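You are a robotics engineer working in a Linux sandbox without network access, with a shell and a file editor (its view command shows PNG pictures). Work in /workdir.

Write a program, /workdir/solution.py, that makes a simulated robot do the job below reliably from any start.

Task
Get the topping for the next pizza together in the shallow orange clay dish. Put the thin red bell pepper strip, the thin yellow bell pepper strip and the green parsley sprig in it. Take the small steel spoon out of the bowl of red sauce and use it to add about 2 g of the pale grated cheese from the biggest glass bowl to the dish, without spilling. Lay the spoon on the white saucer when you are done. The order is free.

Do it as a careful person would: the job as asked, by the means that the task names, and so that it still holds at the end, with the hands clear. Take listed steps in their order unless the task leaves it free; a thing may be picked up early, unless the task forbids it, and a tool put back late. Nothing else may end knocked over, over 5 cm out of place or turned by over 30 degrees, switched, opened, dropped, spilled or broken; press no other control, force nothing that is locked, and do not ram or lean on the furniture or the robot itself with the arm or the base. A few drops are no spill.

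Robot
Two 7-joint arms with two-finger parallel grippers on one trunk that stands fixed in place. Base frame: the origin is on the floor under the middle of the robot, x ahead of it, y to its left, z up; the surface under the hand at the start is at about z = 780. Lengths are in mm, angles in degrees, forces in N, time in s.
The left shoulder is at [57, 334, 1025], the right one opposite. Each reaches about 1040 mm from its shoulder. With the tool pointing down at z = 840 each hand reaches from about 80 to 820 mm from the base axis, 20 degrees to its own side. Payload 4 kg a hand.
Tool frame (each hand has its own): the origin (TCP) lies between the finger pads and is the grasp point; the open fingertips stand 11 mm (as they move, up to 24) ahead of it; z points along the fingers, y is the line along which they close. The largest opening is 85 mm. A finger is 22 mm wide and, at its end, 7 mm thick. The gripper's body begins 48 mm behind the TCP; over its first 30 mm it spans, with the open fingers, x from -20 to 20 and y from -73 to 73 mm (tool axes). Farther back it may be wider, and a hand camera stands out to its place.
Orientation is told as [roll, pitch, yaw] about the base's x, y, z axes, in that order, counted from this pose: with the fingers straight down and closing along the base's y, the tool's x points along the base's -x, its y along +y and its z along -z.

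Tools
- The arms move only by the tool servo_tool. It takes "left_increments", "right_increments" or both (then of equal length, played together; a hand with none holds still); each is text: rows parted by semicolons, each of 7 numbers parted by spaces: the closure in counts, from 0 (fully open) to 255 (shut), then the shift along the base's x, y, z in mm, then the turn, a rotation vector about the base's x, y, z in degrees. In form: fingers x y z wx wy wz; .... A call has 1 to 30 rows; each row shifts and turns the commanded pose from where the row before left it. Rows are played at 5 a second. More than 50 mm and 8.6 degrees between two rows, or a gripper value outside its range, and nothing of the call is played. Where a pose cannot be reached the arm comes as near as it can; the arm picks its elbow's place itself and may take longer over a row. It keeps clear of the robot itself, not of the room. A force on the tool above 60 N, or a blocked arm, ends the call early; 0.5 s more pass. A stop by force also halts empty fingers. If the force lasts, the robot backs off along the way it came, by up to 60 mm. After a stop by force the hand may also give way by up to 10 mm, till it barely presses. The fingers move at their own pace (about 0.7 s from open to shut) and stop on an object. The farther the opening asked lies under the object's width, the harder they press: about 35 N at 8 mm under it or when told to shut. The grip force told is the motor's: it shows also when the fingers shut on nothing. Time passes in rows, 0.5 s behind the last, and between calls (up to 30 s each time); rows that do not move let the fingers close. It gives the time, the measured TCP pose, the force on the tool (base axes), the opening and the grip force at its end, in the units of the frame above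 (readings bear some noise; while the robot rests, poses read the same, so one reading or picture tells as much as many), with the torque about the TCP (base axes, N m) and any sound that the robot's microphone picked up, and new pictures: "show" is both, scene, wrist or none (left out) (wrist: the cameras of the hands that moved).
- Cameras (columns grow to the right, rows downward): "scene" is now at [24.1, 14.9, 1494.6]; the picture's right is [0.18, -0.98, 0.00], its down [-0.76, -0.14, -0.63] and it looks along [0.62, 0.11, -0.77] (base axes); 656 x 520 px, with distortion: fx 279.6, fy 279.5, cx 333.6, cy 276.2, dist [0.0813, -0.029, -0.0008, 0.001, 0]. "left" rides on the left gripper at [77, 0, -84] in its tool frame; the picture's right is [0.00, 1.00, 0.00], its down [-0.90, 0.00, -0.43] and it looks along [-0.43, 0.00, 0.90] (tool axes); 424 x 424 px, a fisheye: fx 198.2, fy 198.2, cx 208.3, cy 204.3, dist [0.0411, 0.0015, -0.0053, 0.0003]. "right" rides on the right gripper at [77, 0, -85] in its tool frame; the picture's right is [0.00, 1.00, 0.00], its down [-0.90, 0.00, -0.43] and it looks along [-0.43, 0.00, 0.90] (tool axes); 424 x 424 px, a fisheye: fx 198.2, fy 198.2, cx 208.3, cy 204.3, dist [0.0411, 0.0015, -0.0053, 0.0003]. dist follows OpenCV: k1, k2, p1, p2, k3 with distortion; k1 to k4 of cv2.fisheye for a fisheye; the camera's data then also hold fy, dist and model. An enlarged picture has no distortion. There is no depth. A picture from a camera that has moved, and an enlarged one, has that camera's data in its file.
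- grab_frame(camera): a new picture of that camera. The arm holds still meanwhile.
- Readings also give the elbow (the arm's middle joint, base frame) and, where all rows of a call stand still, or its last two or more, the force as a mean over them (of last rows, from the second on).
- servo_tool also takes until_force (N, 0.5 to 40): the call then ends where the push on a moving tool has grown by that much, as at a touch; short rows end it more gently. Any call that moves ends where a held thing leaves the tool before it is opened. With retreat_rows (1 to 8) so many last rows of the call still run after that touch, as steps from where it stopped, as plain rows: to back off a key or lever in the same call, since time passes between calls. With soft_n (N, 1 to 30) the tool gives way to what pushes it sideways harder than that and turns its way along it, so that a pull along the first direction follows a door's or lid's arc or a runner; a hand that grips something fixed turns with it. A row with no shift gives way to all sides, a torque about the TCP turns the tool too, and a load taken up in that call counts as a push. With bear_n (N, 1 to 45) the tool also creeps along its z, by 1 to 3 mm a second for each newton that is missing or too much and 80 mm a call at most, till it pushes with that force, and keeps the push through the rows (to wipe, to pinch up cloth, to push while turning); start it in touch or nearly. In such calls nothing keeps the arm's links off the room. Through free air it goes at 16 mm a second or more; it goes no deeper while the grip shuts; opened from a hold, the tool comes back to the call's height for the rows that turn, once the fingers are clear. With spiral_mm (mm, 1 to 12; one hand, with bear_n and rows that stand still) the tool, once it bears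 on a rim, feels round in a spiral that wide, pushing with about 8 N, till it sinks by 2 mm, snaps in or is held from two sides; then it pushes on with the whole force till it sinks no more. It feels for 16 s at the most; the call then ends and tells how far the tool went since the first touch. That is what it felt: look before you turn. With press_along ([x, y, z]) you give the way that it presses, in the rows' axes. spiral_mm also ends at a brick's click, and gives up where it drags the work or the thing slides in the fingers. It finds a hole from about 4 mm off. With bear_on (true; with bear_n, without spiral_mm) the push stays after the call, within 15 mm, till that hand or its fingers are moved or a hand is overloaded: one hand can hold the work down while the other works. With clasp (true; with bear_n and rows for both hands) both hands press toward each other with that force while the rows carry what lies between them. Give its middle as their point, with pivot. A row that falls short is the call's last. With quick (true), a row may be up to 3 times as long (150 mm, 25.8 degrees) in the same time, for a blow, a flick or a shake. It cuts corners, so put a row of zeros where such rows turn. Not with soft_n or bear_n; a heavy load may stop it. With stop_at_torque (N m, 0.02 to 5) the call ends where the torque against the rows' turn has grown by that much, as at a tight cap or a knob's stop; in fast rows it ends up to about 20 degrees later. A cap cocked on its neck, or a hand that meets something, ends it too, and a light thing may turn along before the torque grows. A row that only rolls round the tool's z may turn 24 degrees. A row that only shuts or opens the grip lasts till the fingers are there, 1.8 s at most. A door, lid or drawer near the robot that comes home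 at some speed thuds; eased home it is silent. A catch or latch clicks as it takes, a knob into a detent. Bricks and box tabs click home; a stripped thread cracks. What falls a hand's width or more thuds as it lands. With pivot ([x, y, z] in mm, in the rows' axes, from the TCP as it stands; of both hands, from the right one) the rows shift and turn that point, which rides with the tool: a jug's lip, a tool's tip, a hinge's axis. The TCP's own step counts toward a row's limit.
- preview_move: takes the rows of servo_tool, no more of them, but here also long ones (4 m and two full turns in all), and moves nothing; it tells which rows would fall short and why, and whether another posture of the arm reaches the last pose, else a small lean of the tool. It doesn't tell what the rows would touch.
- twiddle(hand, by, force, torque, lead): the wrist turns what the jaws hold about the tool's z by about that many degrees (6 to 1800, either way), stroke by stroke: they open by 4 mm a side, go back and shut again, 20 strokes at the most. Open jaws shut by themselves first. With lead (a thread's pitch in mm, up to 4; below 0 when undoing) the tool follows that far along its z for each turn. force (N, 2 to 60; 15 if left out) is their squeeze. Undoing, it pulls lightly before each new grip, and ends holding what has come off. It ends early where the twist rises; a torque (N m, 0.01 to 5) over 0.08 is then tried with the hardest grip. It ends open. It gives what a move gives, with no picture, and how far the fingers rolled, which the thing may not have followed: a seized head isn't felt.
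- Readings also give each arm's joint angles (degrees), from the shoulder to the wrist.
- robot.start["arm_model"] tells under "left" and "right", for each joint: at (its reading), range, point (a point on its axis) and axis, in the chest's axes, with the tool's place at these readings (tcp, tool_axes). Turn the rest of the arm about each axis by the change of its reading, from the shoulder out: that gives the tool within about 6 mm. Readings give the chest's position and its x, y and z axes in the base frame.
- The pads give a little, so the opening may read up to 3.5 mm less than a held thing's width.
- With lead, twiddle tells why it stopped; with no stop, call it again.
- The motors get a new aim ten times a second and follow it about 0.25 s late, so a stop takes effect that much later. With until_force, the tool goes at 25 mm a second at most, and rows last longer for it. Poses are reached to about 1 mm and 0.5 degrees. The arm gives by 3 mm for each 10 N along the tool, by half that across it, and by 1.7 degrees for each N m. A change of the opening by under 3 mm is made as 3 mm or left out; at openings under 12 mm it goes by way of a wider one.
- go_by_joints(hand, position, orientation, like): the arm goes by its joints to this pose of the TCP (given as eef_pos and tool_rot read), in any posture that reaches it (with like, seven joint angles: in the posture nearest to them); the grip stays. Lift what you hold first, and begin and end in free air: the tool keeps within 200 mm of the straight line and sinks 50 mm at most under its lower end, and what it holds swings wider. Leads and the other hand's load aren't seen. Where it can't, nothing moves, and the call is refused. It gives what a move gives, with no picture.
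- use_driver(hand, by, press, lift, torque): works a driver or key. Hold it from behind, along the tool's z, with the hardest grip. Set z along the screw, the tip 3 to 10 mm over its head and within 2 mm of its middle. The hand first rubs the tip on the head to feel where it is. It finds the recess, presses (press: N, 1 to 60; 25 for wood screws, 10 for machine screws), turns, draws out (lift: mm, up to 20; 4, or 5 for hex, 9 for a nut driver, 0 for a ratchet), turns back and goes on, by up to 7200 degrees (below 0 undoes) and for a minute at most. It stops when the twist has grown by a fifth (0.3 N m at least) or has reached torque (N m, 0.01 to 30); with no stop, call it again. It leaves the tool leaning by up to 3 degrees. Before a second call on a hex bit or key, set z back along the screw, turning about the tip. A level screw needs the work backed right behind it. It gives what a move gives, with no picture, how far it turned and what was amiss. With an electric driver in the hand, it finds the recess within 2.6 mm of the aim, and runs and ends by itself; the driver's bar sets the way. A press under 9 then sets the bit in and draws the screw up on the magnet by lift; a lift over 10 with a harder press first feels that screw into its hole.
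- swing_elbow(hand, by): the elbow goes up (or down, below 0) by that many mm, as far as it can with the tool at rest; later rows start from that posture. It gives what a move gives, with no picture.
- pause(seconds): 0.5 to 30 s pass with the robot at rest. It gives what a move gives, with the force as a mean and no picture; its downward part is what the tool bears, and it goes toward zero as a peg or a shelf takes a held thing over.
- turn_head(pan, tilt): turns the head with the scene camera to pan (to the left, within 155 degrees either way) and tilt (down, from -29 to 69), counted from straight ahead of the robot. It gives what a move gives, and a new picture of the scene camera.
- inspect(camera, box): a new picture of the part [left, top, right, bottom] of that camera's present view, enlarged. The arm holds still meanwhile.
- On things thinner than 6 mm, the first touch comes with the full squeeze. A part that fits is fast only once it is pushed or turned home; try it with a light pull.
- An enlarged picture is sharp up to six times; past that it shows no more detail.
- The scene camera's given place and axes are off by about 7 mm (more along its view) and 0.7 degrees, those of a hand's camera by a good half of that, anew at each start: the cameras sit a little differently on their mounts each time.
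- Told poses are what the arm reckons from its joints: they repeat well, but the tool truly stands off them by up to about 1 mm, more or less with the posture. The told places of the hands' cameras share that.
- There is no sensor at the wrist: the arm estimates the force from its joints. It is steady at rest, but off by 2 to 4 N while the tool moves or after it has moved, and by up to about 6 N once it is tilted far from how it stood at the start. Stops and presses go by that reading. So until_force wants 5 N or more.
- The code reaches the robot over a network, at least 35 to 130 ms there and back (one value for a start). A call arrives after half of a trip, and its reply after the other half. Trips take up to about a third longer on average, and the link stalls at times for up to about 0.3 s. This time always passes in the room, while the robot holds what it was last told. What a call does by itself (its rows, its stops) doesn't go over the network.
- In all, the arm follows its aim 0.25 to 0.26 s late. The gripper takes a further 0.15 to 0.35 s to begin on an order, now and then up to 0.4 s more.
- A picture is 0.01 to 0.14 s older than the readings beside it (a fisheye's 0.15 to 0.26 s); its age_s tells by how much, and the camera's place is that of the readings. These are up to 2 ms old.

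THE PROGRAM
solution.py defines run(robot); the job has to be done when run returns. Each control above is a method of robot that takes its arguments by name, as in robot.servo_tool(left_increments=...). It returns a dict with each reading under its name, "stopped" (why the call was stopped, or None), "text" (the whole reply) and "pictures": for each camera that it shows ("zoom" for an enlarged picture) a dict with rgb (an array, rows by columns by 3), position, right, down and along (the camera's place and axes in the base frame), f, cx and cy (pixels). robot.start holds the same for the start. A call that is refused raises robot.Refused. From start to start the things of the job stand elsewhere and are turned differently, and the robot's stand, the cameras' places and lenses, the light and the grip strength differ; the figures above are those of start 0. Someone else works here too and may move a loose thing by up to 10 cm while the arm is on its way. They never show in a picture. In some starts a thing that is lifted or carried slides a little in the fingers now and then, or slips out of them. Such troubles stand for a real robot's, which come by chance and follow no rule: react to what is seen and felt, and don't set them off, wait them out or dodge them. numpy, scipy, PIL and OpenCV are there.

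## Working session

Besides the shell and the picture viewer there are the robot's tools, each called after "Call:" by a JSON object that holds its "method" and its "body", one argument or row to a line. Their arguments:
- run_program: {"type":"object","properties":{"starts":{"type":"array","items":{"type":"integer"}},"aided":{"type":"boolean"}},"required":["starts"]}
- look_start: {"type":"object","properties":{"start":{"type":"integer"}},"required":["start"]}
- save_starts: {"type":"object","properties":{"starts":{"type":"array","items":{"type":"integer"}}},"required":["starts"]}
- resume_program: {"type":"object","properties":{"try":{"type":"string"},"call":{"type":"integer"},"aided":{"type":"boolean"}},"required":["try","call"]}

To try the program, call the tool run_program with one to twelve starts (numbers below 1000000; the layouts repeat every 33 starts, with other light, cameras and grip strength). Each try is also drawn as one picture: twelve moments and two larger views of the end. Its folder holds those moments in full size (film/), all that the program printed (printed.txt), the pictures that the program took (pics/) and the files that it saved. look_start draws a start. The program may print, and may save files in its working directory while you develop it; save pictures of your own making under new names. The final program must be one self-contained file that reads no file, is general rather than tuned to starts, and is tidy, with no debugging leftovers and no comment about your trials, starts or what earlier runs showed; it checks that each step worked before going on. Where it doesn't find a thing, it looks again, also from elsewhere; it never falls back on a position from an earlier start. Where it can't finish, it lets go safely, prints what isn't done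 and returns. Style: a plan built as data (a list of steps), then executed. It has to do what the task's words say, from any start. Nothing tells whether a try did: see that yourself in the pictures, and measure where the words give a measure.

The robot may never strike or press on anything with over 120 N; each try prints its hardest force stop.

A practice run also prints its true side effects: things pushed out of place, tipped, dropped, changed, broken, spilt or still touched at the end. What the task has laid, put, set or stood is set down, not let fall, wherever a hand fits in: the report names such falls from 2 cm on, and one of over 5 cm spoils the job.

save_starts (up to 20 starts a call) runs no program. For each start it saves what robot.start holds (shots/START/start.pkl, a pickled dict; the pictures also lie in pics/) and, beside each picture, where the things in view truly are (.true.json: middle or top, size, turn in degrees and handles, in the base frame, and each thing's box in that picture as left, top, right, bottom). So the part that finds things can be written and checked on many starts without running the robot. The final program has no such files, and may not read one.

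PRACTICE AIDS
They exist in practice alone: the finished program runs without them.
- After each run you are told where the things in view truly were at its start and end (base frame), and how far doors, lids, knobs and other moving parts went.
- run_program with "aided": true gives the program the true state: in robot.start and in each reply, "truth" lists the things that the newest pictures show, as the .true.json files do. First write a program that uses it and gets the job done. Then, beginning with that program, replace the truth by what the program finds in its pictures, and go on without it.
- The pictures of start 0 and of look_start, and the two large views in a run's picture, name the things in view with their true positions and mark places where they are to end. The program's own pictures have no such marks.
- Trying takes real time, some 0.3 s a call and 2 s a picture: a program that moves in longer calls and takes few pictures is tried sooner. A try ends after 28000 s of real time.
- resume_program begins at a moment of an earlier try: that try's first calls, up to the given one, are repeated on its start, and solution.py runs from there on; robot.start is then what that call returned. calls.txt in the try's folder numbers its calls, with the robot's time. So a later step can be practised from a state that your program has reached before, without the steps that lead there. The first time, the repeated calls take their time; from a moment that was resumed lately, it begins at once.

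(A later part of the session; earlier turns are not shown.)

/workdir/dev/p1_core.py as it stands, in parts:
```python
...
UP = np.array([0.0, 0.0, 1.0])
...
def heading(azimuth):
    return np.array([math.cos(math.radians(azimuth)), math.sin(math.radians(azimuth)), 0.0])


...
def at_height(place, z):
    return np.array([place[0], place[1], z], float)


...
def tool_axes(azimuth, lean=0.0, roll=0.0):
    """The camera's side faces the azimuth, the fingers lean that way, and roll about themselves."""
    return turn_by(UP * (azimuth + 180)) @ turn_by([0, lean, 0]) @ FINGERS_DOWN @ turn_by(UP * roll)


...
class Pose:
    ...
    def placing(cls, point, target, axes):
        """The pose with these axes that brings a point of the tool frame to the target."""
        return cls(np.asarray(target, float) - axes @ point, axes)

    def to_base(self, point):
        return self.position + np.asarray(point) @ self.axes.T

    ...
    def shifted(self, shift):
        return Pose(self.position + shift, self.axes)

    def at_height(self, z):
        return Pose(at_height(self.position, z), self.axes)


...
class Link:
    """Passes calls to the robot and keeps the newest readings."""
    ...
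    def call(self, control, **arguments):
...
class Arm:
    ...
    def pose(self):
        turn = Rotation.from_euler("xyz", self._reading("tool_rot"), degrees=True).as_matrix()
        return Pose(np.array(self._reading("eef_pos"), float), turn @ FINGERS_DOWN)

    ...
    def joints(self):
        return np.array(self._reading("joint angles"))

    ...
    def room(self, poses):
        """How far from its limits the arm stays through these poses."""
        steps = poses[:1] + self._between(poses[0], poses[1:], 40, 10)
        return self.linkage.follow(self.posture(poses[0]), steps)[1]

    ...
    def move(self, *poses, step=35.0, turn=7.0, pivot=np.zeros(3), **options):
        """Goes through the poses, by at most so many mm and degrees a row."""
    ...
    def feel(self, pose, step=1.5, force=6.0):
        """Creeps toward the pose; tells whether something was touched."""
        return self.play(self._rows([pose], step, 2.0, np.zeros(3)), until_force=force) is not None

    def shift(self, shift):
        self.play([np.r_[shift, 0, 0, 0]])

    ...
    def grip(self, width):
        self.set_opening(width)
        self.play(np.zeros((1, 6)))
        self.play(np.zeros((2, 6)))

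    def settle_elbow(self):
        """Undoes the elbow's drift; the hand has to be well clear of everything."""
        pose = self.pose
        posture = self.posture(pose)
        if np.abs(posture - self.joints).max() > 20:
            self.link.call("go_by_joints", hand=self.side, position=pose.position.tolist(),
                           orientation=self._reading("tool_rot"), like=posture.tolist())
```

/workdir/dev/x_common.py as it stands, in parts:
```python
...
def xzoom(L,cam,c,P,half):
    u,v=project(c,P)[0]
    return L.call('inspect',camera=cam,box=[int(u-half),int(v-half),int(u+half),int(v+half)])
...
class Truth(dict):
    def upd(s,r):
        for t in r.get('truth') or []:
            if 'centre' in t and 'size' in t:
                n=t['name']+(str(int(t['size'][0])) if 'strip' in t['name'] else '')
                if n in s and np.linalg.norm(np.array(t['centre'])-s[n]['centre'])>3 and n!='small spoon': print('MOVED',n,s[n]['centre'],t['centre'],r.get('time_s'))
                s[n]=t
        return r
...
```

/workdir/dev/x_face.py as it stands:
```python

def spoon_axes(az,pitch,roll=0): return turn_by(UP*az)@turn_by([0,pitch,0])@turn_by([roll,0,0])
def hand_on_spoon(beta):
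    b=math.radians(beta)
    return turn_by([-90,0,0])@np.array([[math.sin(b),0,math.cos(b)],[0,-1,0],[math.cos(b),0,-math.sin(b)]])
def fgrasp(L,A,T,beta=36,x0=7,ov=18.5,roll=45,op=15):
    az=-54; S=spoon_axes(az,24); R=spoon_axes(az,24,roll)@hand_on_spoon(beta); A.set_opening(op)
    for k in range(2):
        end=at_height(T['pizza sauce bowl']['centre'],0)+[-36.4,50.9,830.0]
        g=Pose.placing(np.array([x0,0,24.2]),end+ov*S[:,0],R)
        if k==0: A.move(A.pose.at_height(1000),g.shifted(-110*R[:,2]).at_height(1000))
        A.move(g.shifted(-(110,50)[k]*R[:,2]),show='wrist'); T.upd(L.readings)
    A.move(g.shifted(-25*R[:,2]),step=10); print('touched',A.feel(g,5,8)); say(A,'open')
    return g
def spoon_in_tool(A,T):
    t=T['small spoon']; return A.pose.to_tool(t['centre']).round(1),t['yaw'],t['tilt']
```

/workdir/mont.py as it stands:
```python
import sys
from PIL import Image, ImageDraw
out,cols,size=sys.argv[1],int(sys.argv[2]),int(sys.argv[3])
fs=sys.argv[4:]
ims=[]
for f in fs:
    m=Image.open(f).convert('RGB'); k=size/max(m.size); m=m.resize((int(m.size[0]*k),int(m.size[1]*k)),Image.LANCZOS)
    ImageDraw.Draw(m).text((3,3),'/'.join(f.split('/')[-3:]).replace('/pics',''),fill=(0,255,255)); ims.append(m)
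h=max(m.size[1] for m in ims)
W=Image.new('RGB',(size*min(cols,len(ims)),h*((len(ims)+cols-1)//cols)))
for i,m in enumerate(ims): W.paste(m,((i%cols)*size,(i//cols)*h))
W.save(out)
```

Call:
{"method": "run_program", "body": {
  "starts": [0,3],
  "aided": true
}}

```text
start 0: the program ran to its end; ended at 30 s after 22 calls; force stops 0; side effects: sauce spoon is still touched; picture: runs/020_start0/film.png
truly, at the start (base frame, mm): bell pepper strip middle [384.0, 206.0, 782.0], turned -28.0 degrees; clay dish middle [590.0, -140.0, 793.0], turned -90.0 degrees; bell pepper strip middle [486.0, -59.0, 782.0], turned 100.0 degrees; parsley sprig middle [398.0, -5.0, 784.0], turned -61.0 degrees; small spoon middle [518.0, -324.0, 806.0], turned 126.0 degrees; grated cheese bowl middle [511.0, 73.0, 807.0], turned -55.0 degrees; saucer top [506.0, 334.0, 784.0], turned 150.0 degrees; pizza sauce bowl middle [530.0, -340.0, 799.0], turned 90.0 degrees; diced tomato bowl middle [721.0, -228.0, 799.0], turned -90.0 degrees; sweetcorn bowl middle [705.0, -306.0, 799.0], turned -90.0 degrees; saucer middle [506.0, 334.0, 788.0], turned 150.0 degrees; olive bowl middle [828.0, -255.0, 803.0], turned -90.0 degrees; pizza seasoning bowl middle [830.0, -85.0, 795.0], turned -90.0 degrees; chilli flake bowl middle [773.0, 18.0, 795.0], turned -90.0 degrees; bread slice middle [776.0, -476.0, 813.0]
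truly, at the end (base frame, mm): bell pepper strip middle [384.0, 206.0, 782.0], turned -28.0 degrees; clay dish middle [590.0, -140.0, 793.0], turned -90.0 degrees; bell pepper strip middle [486.0, -59.0, 782.0], turned 100.0 degrees; parsley sprig middle [398.0, -5.0, 784.0], turned -61.0 degrees; small spoon middle [493.0, 96.0, 918.0], turned 125.0 degrees; grated cheese bowl middle [511.0, 73.0, 807.0], turned -55.0 degrees; saucer middle [506.0, 334.0, 788.0], turned 150.0 degrees; pizza sauce bowl middle [530.0, -340.0, 799.0], turned 90.0 degrees; chilli flake bowl middle [773.0, 18.0, 795.0], turned -90.0 degrees; oregano bowl middle [835.0, -23.0, 795.0], turned -90.0 degrees; bread slice middle [776.0, -476.0, 813.0]; sweetcorn bowl middle [705.0, -306.0, 799.0], turned -90.0 degrees; pan support middle [853.0, 366.0, 883.0], turned -90.0 degrees; pizza seasoning bowl middle [830.0, -85.0, 795.0], turned -90.0 degrees
beta 36
touched False
open t 15.0 [497.0, -283.6, 837.7] [42.1, 16.4, 162.5] F [0.3, 1.4, 2.5] w 15.2 gf 0.1 J [26, 62, -35, 73, -13, 22, -1]
grip t 17.7 [497.2, -283.6, 838.7] [42.3, 16.6, 162.5] F [-0.9, 1.5, 4.5] w 2.8 gf 29.3 J [25, 62, -35, 73, -13, 22, 0]
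 0.0
right_joint angles: [-63.2, 20.5, -49.6, 88.2, 15.9, 78.8, 132.4]
right_elbow: [117.0, -460.9, 1421.1]
left joints allow a turn about the tool's z of: [230.0, -210.0]
chest position: [-0.0, 0.0, 1024.9]
chest axes: [[1.0, 0.0, 0.0], [0.0, 1.0, 0.0], [0.0, 0.0, 1.0]]
head pan, tilt: [-0.1, 55.1]
lifted t 21.4 [497.2, -283.8, 947.3] [42.3, 16.1, 162.6] F [0.5, 0.3, 1.5] w 2.8 gf 29.7 J [27, 52, -32, 68, -14, 34, -8]
(array([24.4, -4.3, 49.7]), 126.0, 49)
24 45 t 24.4 [469.8, 131.2, 964.0] [42.8, 16.5, 162.9] F [-1.1, -0.2, 1.3] w 2.8 gf 29.0 J [-41, 40, -58, 107, -17, 43, 27]
(array([23.9, -5.9, 49.6]), 126.0, 48) [41.97322251 -8.         72.33651117]
24 0 t 26.4 [475.9, 137.4, 961.1] [69.9, -13.7, -177.6] F [-1.6, -1.0, 2.0] w 2.8 gf 29.9 J [-48, 59, -57, 106, -32, 48, 17]
(array([24.1, -5.1, 50. ]), 125.0, 25) [41.97322251 -8.         72.33651117]
10 0 t 27.6 [470.1, 142.9, 942.6] [81.8, -5.9, -179.2] F [0.4, -1.7, 3.3] w 2.8 gf 29.9 J [-53, 74, -61, 109, -32, 44, 33]
(array([23.6, -5.2, 49.5]), 125.0, 11) [41.97322251 -8.         72.33651117]
0 0 t 28.6 [469.4, 145.7, 927.6] [90.1, 0.0, 179.7] F [0.1, -0.9, 4.1] w 2.8 gf 29.5 J [-54, 84, -62, 107, -29, 47, 42]
(array([23.9, -4.7, 49.6]), 125.0, 2) [41.97322251 -8.         72.33651117]
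-10 0 t 29.9 [469.2, 145.8, 913.5] [98.1, 5.9, -179.8] F [0.5, -2.2, 3.6] w 2.8 gf 29.8 J [-54, 94, -62, 103, -26, 50, 50]
(array([24. , -5. , 49.7]), 125.0, 9) [41.97322251 -8.         72.33651117]

start 3: the program ran to its end; ended at 31 s after 22 calls; force stops 0; side effects: sauce spoon is still touched; picture: runs/020_start3/film.png
truly, at the start (base frame, mm): bell pepper strip middle [384.0, -79.0, 782.0], turned -46.0 degrees; clay dish middle [540.0, -140.0, 793.0], turned -90.0 degrees; bell pepper strip middle [390.0, -300.0, 782.0], turned -91.0 degrees; parsley sprig middle [409.0, -398.0, 784.0], turned 177.0 degrees; small spoon middle [468.0, -324.0, 806.0], turned 126.0 degrees; grated cheese bowl middle [462.0, 107.0, 807.0], turned -136.0 degrees; saucer top [502.0, 292.0, 784.0], turned -155.0 degrees; pizza sauce bowl middle [480.0, -340.0, 799.0], turned 90.0 degrees; sweetcorn bowl middle [655.0, -306.0, 799.0], turned -90.0 degrees; diced tomato bowl middle [671.0, -228.0, 799.0], turned -90.0 degrees; saucer middle [502.0, 292.0, 788.0], turned -155.0 degrees; bread slice middle [726.0, -476.0, 813.0]; olive bowl middle [778.0, -255.0, 803.0], turned -90.0 degrees; chilli flake bowl middle [723.0, 18.0, 795.0], turned -90.0 degrees; bread slice middle [744.0, -458.0, 800.0]; serving board middle [764.0, -444.0, 788.0], turned -61.0 degrees
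truly, at the end (base frame, mm): bell pepper strip middle [384.0, -79.0, 782.0], turned -46.0 degrees; clay dish middle [540.0, -140.0, 793.0], turned -90.0 degrees; bell pepper strip middle [390.0, -300.0, 782.0], turned -91.0 degrees; parsley sprig middle [409.0, -398.0, 784.0], turned 177.0 degrees; small spoon middle [452.0, 134.0, 917.0], turned 110.0 degrees; grated cheese bowl middle [462.0, 107.0, 807.0], turned -136.0 degrees; saucer middle [502.0, 292.0, 788.0], turned -155.0 degrees; pizza sauce bowl middle [480.0, -340.0, 799.0], turned 89.0 degrees; chilli flake bowl middle [723.0, 18.0, 795.0], turned -90.0 degrees; bread slice middle [726.0, -476.0, 813.0]; pan support middle [803.0, 366.0, 883.0], turned -90.0 degrees; sweetcorn bowl middle [655.0, -306.0, 799.0], turned -90.0 degrees; bread slice middle [744.0, -458.0, 800.0]; oregano bowl middle [785.0, -23.0, 795.0], turned -90.0 degrees; serving board middle [764.0, -444.0, 788.0], turned -61.0 degrees; gas stove middle [823.0, 382.0, 833.0], turned -90.0 degrees
beta 20
touched False
open t 14.9 [452.0, -286.1, 837.9] [46.9, 27.7, 174.6] F [0.3, -0.2, 1.4] w 15.1 gf 0.1 J [20, 66, -54, 95, -40, -22, 33]
grip t 17.3 [452.1, -286.3, 838.6] [47.2, 27.9, 174.9] F [0.7, 0.4, 1.9] w 2.8 gf 39.9 J [20, 66, -54, 96, -39, -23, 33]
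 0.2
right_joint angles: [-73.6, 29.4, -72.5, 88.2, 28.2, 83.0, 120.1]
right_elbow: [107.0, -526.0, 1393.9]
left joints allow a turn about the tool's z of: [360.0, -290.0]
chest position: [-0.2, 0.1, 1024.8]
chest axes: [[1.0, 0.0, 0.0], [0.0, 1.0, 0.0], [0.0, 0.0, 1.0]]
head pan, tilt: [-0.1, 55.0]
lifted t 20.8 [451.2, -285.9, 948.8] [47.0, 27.8, 174.7] F [-0.5, -0.8, -0.6] w 2.8 gf 39.5 J [27, 46, -39, 93, -62, -6, 38]
(array([ 6.8, -5.6, 50.4]), 127.0, 48)
24 45 t 24.7 [442.7, 170.7, 964.9] [46.7, 28.1, 158.9] F [-1.2, -0.8, 0.9] w 2.8 gf 39.7 J [-52, 41, -58, 114, -28, 43, 57]
(array([ 5.9, -5.9, 52.7]), 111.0, 49) [15.83716831 -8.         78.70217201]
24 0 t 27.4 [448.8, 176.7, 959.6] [67.4, -7.9, -178.5] F [-1.1, -1.1, -0.9] w 2.8 gf 40.0 J [-49, 50, -47, 110, -39, 55, 32]
(array([ 6.6, -6.3, 52.2]), 110.0, 25) [15.83716831 -8.         78.70217201]
10 0 t 28.4 [447.0, 182.8, 941.9] [80.8, -3.4, -179.5] F [0.5, -1.6, 0.4] w 2.8 gf 39.3 J [-54, 65, -49, 111, -40, 55, 46]
(array([ 6.4, -6.2, 52.5]), 110.0, 11) [15.83716831 -8.         78.70217201]
0 0 t 29.4 [446.5, 185.9, 927.2] [90.0, -0.2, 179.8] F [-1.0, -1.1, 0.5] w 2.8 gf 39.8 J [-55, 75, -49, 108, -39, 58, 53]
(array([ 5.7, -6.2, 51.9]), 110.0, 2) [15.83716831 -8.         78.70217201]
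-10 0 t 30.5 [446.4, 186.0, 914.5] [99.1, 3.4, -179.9] F [-0.1, -1.5, 0.2] w 2.8 gf 39.4 J [-55, 85, -50, 105, -37, 62, 60]
(array([ 5.6, -6.1, 51.7]), 110.0, 9) [15.83716831 -8.         78.70217201]
```

```bash
cd /workdir && python3 mont.py /tmp/m.png 4 480 $(ls runs/020_start0/pics/*zoom.png runs/020_start3/pics/*zoom.png) && ls runs/020_start0/pics
```

```text
000_left.json
000_left.png
000_right.json
000_right.png
000_scene.json
000_scene.png
002_scene.json
002_scene.png
005_left.json
005_left.png
006_left.json
006_left.png
010_zoom.json
010_zoom.png
011_zoom.json
011_zoom.png
014_zoom.json
014_zoom.png
015_zoom.json
015_zoom.png
017_left.json
017_left.png
017_scene.json
017_scene.png
018_left.json
018_left.png
018_scene.json
018_scene.png
019_left.json
019_left.png
019_scene.json
019_scene.png
020_left.json
020_left.png
020_scene.json
020_scene.png
021_left.json
021_left.png
021_scene.json
021_scene.png
022_zoom.json
022_zoom.png
023_zoom.json
023_zoom.png
024_left.json
024_left.png
024_scene.json
024_scene.png
```

View /tmp/m.png

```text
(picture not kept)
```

```bash
cd /workdir
cat > /tmp/low.py <<'EOF'
exec(open('/workdir/dev/p1_core.py').read()); exec(open('/workdir/dev/x_face.py').read())
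def body(w):
    P=[]
    for back,lo,hi,hx in [(0,0,7,11),(6,0,8,11),(13,0,10,11),(20,0,12,11),(26,0,13,11),(38,0,20,14),(53,0,36,18),(70,0,50,18),(87,0,60,20),(100,0,62,20)]:
        for sg in (1,-1):
            for y in (lo,(lo+hi)/2,hi):
                for x in np.linspace(-hx,hx,5): P.append((x,sg*(w/2+y),24.2-back))
    for z,r in [(-80,42),(-110,45),(-150,55),(-200,60),(-260,62),(-330,65)]:
        for a in range(0,360,15): P.append((r*math.cos(math.radians(a)),r*math.sin(math.radians(a)),z))
    for x in (55,100):
        for y in (-24,24):
            for z in (-65,-110): P.append((x,y,z))
    return np.array(P)
C=np.array([42.8,-7.5,75.6]); H=hand_on_spoon(36)
if __name__=='__main__':
    print('lowest body point below the spoon centre (of points >85 mm away horizontally) [dist]')
    for t in (0,5,10,15,20,25,30,35,45):
        row=[]
        for roll in (-20,0,10,20,30,45,60,75,90):
            P=Pose.placing(C,[0,0,0],spoon_axes(0,t,roll)@H).to_base(body(3)); r=np.hypot(P[:,0],P[:,1]); Q=P[r>85]; i=Q[:,2].argmin()
            row.append('%4d[%3d]'%(Q[i,2],r[r>85][i]))
        print('t',t,*row)
EOF
python3 /tmp/low.py
```

```text
lowest body point below the spoon centre (of points >85 mm away horizontally) [dist]
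t 0 -126[390]  -57[407]  -48[166]  -40[156]  -31[158]  -16[160]   -4[124]   -3[ 89]   -5[ 85]
t 5  -95[398]  -43[156]  -34[157]  -27[158]  -18[160]   -3[142]    3[ 89]    4[ 89]    1[ 85]
t 10  -64[405]  -31[159]  -21[159]  -13[160]   -5[161]    8[142]   11[ 88]   12[ 88]    8[ 85]
t 15  -38[158]  -19[149]   -8[150]    0[161]    8[161]   17[ 87]   18[ 87]   20[ 87]   21[ 87]
t 20  -28[149]   -7[150]    3[150]   13[160]   20[141]   25[ 85]   26[ 85]   27[ 85]   29[ 85]
t 25  -20[151]    4[150]   14[149]   26[140]   32[139]   36[ 87]   38[ 86]   39[ 85]   41[ 85]
t 30  -11[152]   15[149]   26[148]   35[126]   42[116]   48[ 95]   51[ 93]   55[ 91]   58[ 88]
t 35   -2[152]   27[147]   36[126]   45[123]   52[ 98]   56[ 90]   59[ 88]   62[ 86]   66[ 87]
t 45   14[151]   44[145]   54[ 97]   60[ 93]   66[ 89]   75[ 88]   81[ 93]   87[ 88]   93[ 88]
```

```bash
cd /workdir && python3 mont.py /tmp/m.png 3 640 runs/020_start0/pics/0{18,19,21}_scene.png runs/020_start0/pics/0{18,19,21}_left.png
```

```text
(no output)
```

View /tmp/m.png

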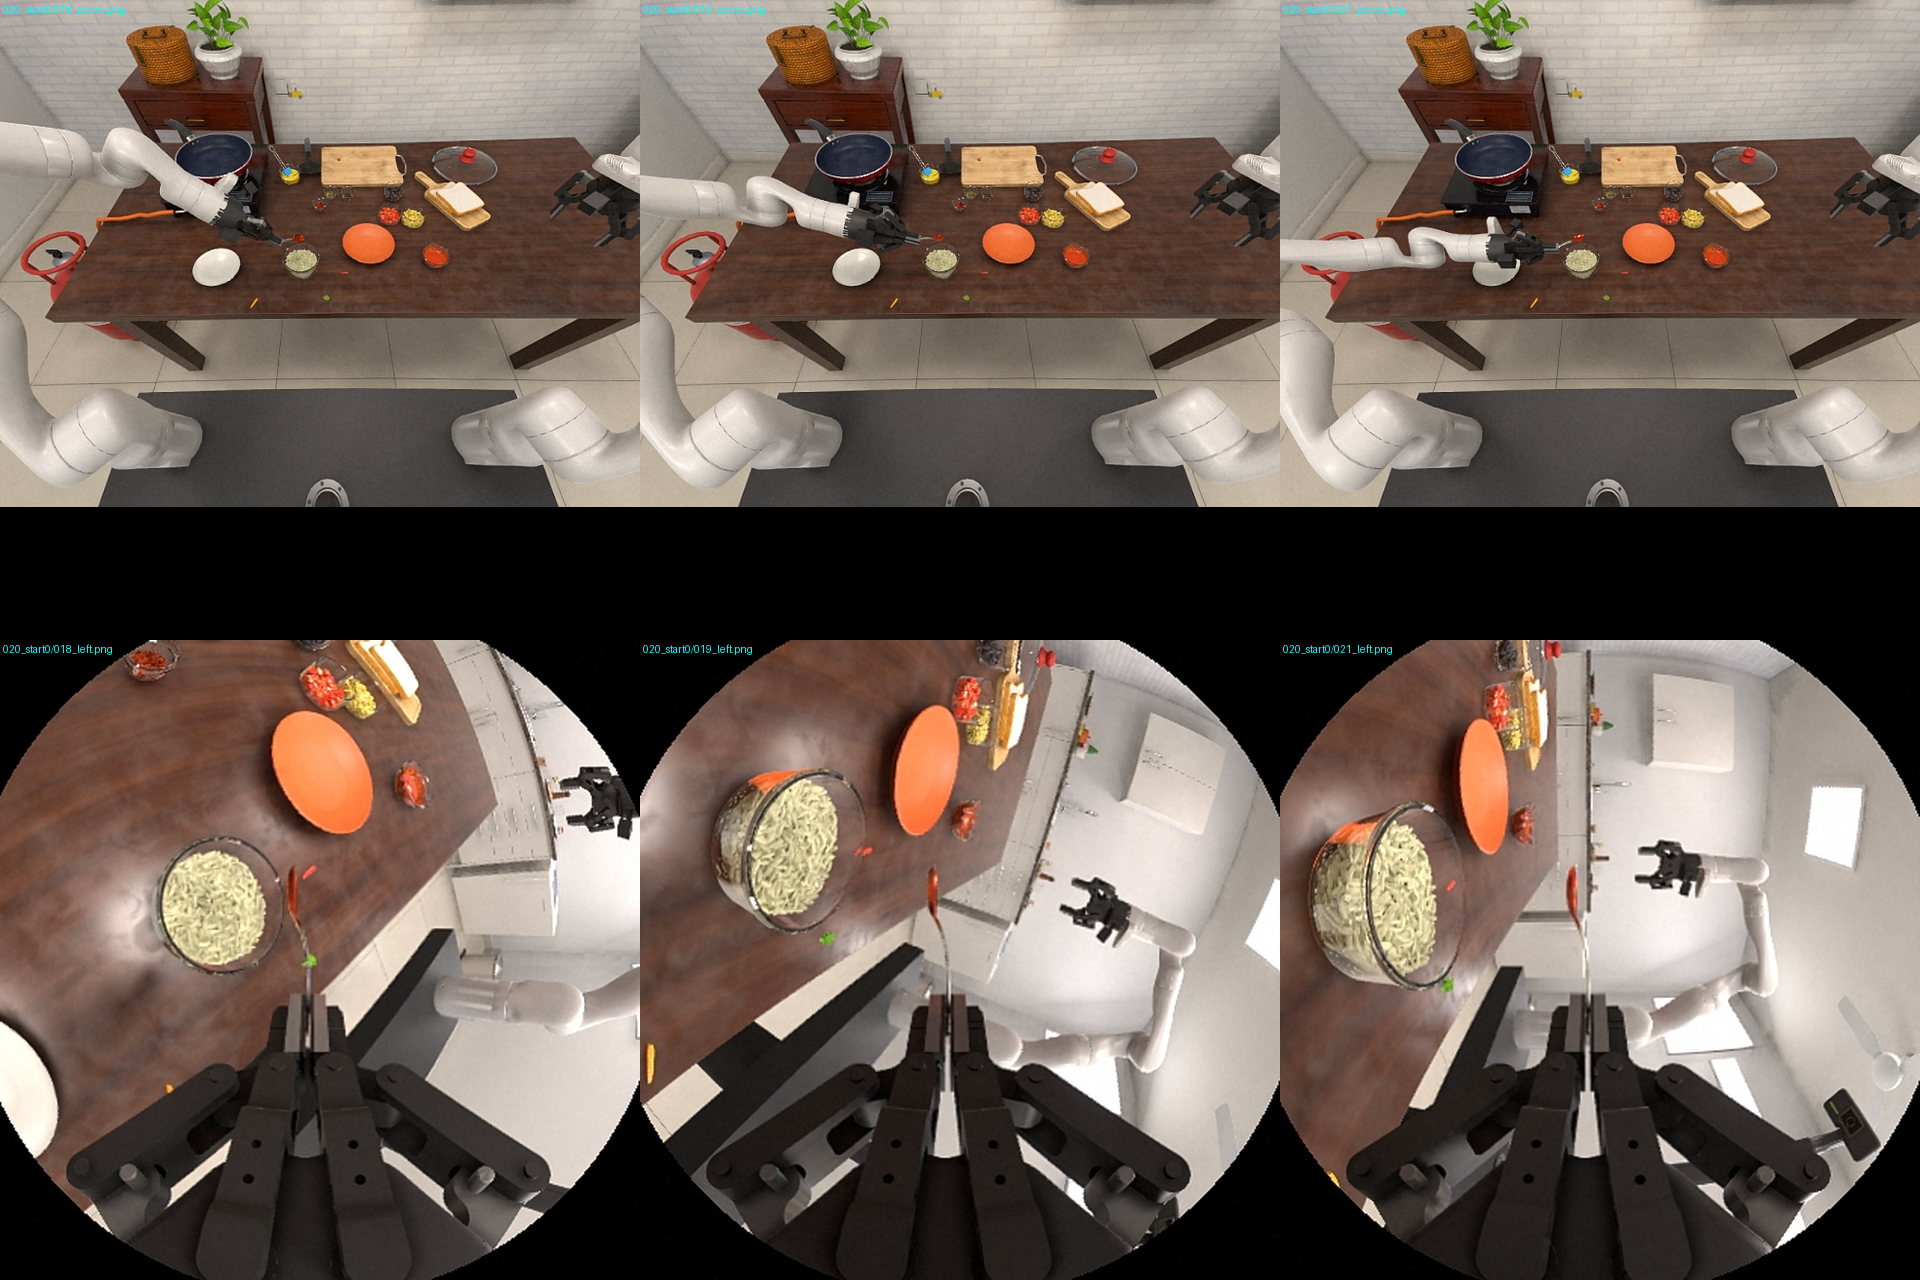

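```bash
cd /workdir && cat > /tmp/lay.py <<'EOF'
exec(open('/tmp/low.py').read().split("if __name__")[0])
def surf(r): return np.where(r>70,780,np.interp(r,[0,35,55,70],[784,784,790,797]))
th=np.radians(np.arange(0,360,15)); rim=np.c_[16*np.cos(th),12*np.sin(th),0*th]; bowl=np.vstack([rim,rim*0.7-[0,0,2.3],[[0,0,-3.8]]])
for h in (10,20):
  for t in (8,12,16,20):
    row=[]
    for roll in (30,40,50,60):
        S=spoon_axes(0,t,roll); B=bowl@S.T+[h,0,0]; z=(surf(np.hypot(B[:,0],B[:,1]))-B[:,2]).max()
        p=Pose.placing(C,[h,0,z],S@H); out=[]
        for w in (3,14):
            P=p.to_base(body(w)); out.append((P[:,2]-surf(np.hypot(P[:,0],P[:,1]))).min())
        row.append('r%d z%.0f c%.0f/%.0f mid%.0f end%.0f|'%(roll,z,*out,p.to_base([24,-5,49.7])[2],p.to_base([-4,0,11])[2]))
    print(h,t,*row)
EOF
python3 /tmp/lay.py
cat > dev/e18.py <<'EOF'
H=hand_on_spoon(36); C=np.array([42.8,-7.5,75.6])
def fp(c,az,h,z,t,roll=0): return Pose.placing(C,at_height(c,z)+h*heading(az),spoon_axes(az,t-1,roll)@H)
def run(robot):
    L=Link(robot); A=Arm(L,'left'); B=Arm(L,'right'); T=Truth(); T.upd(robot.start)
    rng=np.random.default_rng(int(abs(robot.start['left_eef_pos'][0]*1000+robot.start['right_eef_pos'][1]*10)))
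    B.move(Pose(np.array([420,-520,1050.]),tool_axes(120)))
    sc=T.upd(L.call('turn_head',pan=0,tilt=55))['pictures']['scene']
    g=fgrasp(L,A,T); A.grip(0)
    A.move(g.shifted(25*UP),step=5); A.move(g.shifted(110*UP),step=15,show='wrist'); T.upd(L.readings)
    def st(tag):
        T.upd(L.readings); print(tag,L.readings['time_s'],'w',A.width,*spoon_in_tool(A,T),'J6',round(A.joints[5]))
        m,yaw,tilt=spoon_in_tool(A,T); C[:]=m+[18.8,-2.5,25.9]; C[1]=-7.5
    st('lifted')
    best=lambda f:max(range(-65,-14,10),key=lambda az:A.room(f(az)))
    for k in range(4):
        c=T['grated cheese bowl']['centre']
        az=best(lambda az:[fp(c,az,-5,900,45),fp(c,az,0,810,45),fp(c,az,23,835,18),fp(c,az,23,895,0)])
        A.move(fp(c,az,-5,900,40,20),pivot=C,show='wrist'); st(f'pre az{az}'); c=T['grated cheese bowl']['centre']
        if k==0: A.settle_elbow()
        zc,ln=[(811,16),(809,16),(813,16),(811,10)][rng.integers(4)]; h1=21; side=heading(az+90)*(0,16,-16,0)[k]; c=np.array(c)+side
        A.move(fp(c,az,h1-ln-6,835,45),pivot=C)
        A.move(*[fp(c,az,*w) for w in [(h1-ln-6,zc+14,45),(h1-ln,zc+3,42),(h1-ln/2,zc,35),(h1,zc+1,28),(h1+2,zc+10,24),(h1+2,835,18),(h1+2,860,8)]],step=6,turn=3,pivot=C,show='wrist')
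        st(f'SCOOP {zc} {ln}'); L.call('inspect',camera='left',box=[168,125,240,197]); xzoom(L,'scene',sc,A.pose.to_base(C),36)
        d=T['clay dish']['centre']; q=np.array(d)+22*heading(90*k)
        az2=best(lambda az:[fp(q,az,0,895,0),fp(q,az,0,828,20,20),fp(q,az,0,812,18,80)])
        A.move(fp(c,az,h1+2,895,0),fp(q,az2,0,895,0),step=15,turn=3,pivot=C,show='wrist'); st(f'carried az{az2}')
        A.move(*[fp(q,az2,0,*w) for w in [(848,15,10),(828,20,20),(818,22,30),(812,22,45),(812,18,80)]],step=10,turn=5,pivot=C)
        A.move(fp(q,az2,0,840,25,60),fp(d,az2,-60,900,35,40),pivot=C,show='wrist'); st('dumped')
        xzoom(L,'left',L.readings['pictures']['left'],at_height(d,786),50)
        xzoom(L,'scene',sc,at_height(d,786),36)
    s=T['saucer']['centre']
    az=best(lambda az:[fp(s,az,15,900,16,45),fp(s,az,15,795,16,45)])
    A.move(fp(s,az,15,900,16,45),pivot=C,show='wrist'); st(f'over saucer az{az}'); s=T['saucer']['centre']
    A.move(fp(s,az,15,805,16,45),step=20); print('touch',A.feel(fp(s,az,15,785,16,45)),A.pose.to_base(C).round(1)); A.shift(1.5*UP)
    xzoom(L,'scene',sc,at_height(s,786),45)
    A.grip(14); xzoom(L,'scene',sc,at_height(s,786),45); p=A.pose
    A.move(p.shifted(-30*p.axes[:,2]),step=6); A.move(p.shifted(-30*p.axes[:,2]+100*UP),show='wrist'); T.upd(L.readings); print(T['small spoon'],s)
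    xzoom(L,'scene',sc,at_height(s,786),45)
EOF
cat dev/p1_core.py dev/x_common.py dev/x_face.py dev/e18.py > solution.py
```

```text
10 8 r30 z790 c-2/-7 mid797 end808| r40 z792 c-2/-6 mid798 end809| r50 z793 c-2/-5 mid799 end809| r60 z795 c-2/-4 mid800 end809|
10 12 r30 z791 c4/-1 mid800 end814| r40 z792 c4/-0 mid801 end814| r50 z794 c4/0 mid802 end815| r60 z795 c4/1 mid803 end815|
10 16 r30 z791 c10/5 mid802 end819| r40 z793 c10/5 mid803 end820| r50 z794 c9/6 mid804 end821| r60 z795 c9/6 mid805 end821|
10 20 r30 z792 c16/11 mid805 end825| r40 z793 c16/11 mid806 end826| r50 z794 c15/12 mid807 end826| r60 z795 c15/12 mid807 end826|
20 8 r30 z790 c-0/-5 mid797 end808| r40 z792 c2/-2 mid798 end809| r50 z793 c3/-1 mid799 end809| r60 z795 c3/0 mid800 end809|
20 12 r30 z791 c7/2 mid800 end814| r40 z792 c8/4 mid801 end814| r50 z794 c8/5 mid802 end815| r60 z795 c8/6 mid803 end815|
20 16 r30 z791 c14/9 mid802 end819| r40 z793 c14/10 mid803 end820| r50 z794 c14/10 mid804 end821| r60 z795 c14/11 mid805 end821|
20 20 r30 z792 c21/16 mid805 end825| r40 z793 c20/16 mid806 end826| r50 z794 c20/16 mid807 end826| r60 z795 c19/17 mid807 end826|
```

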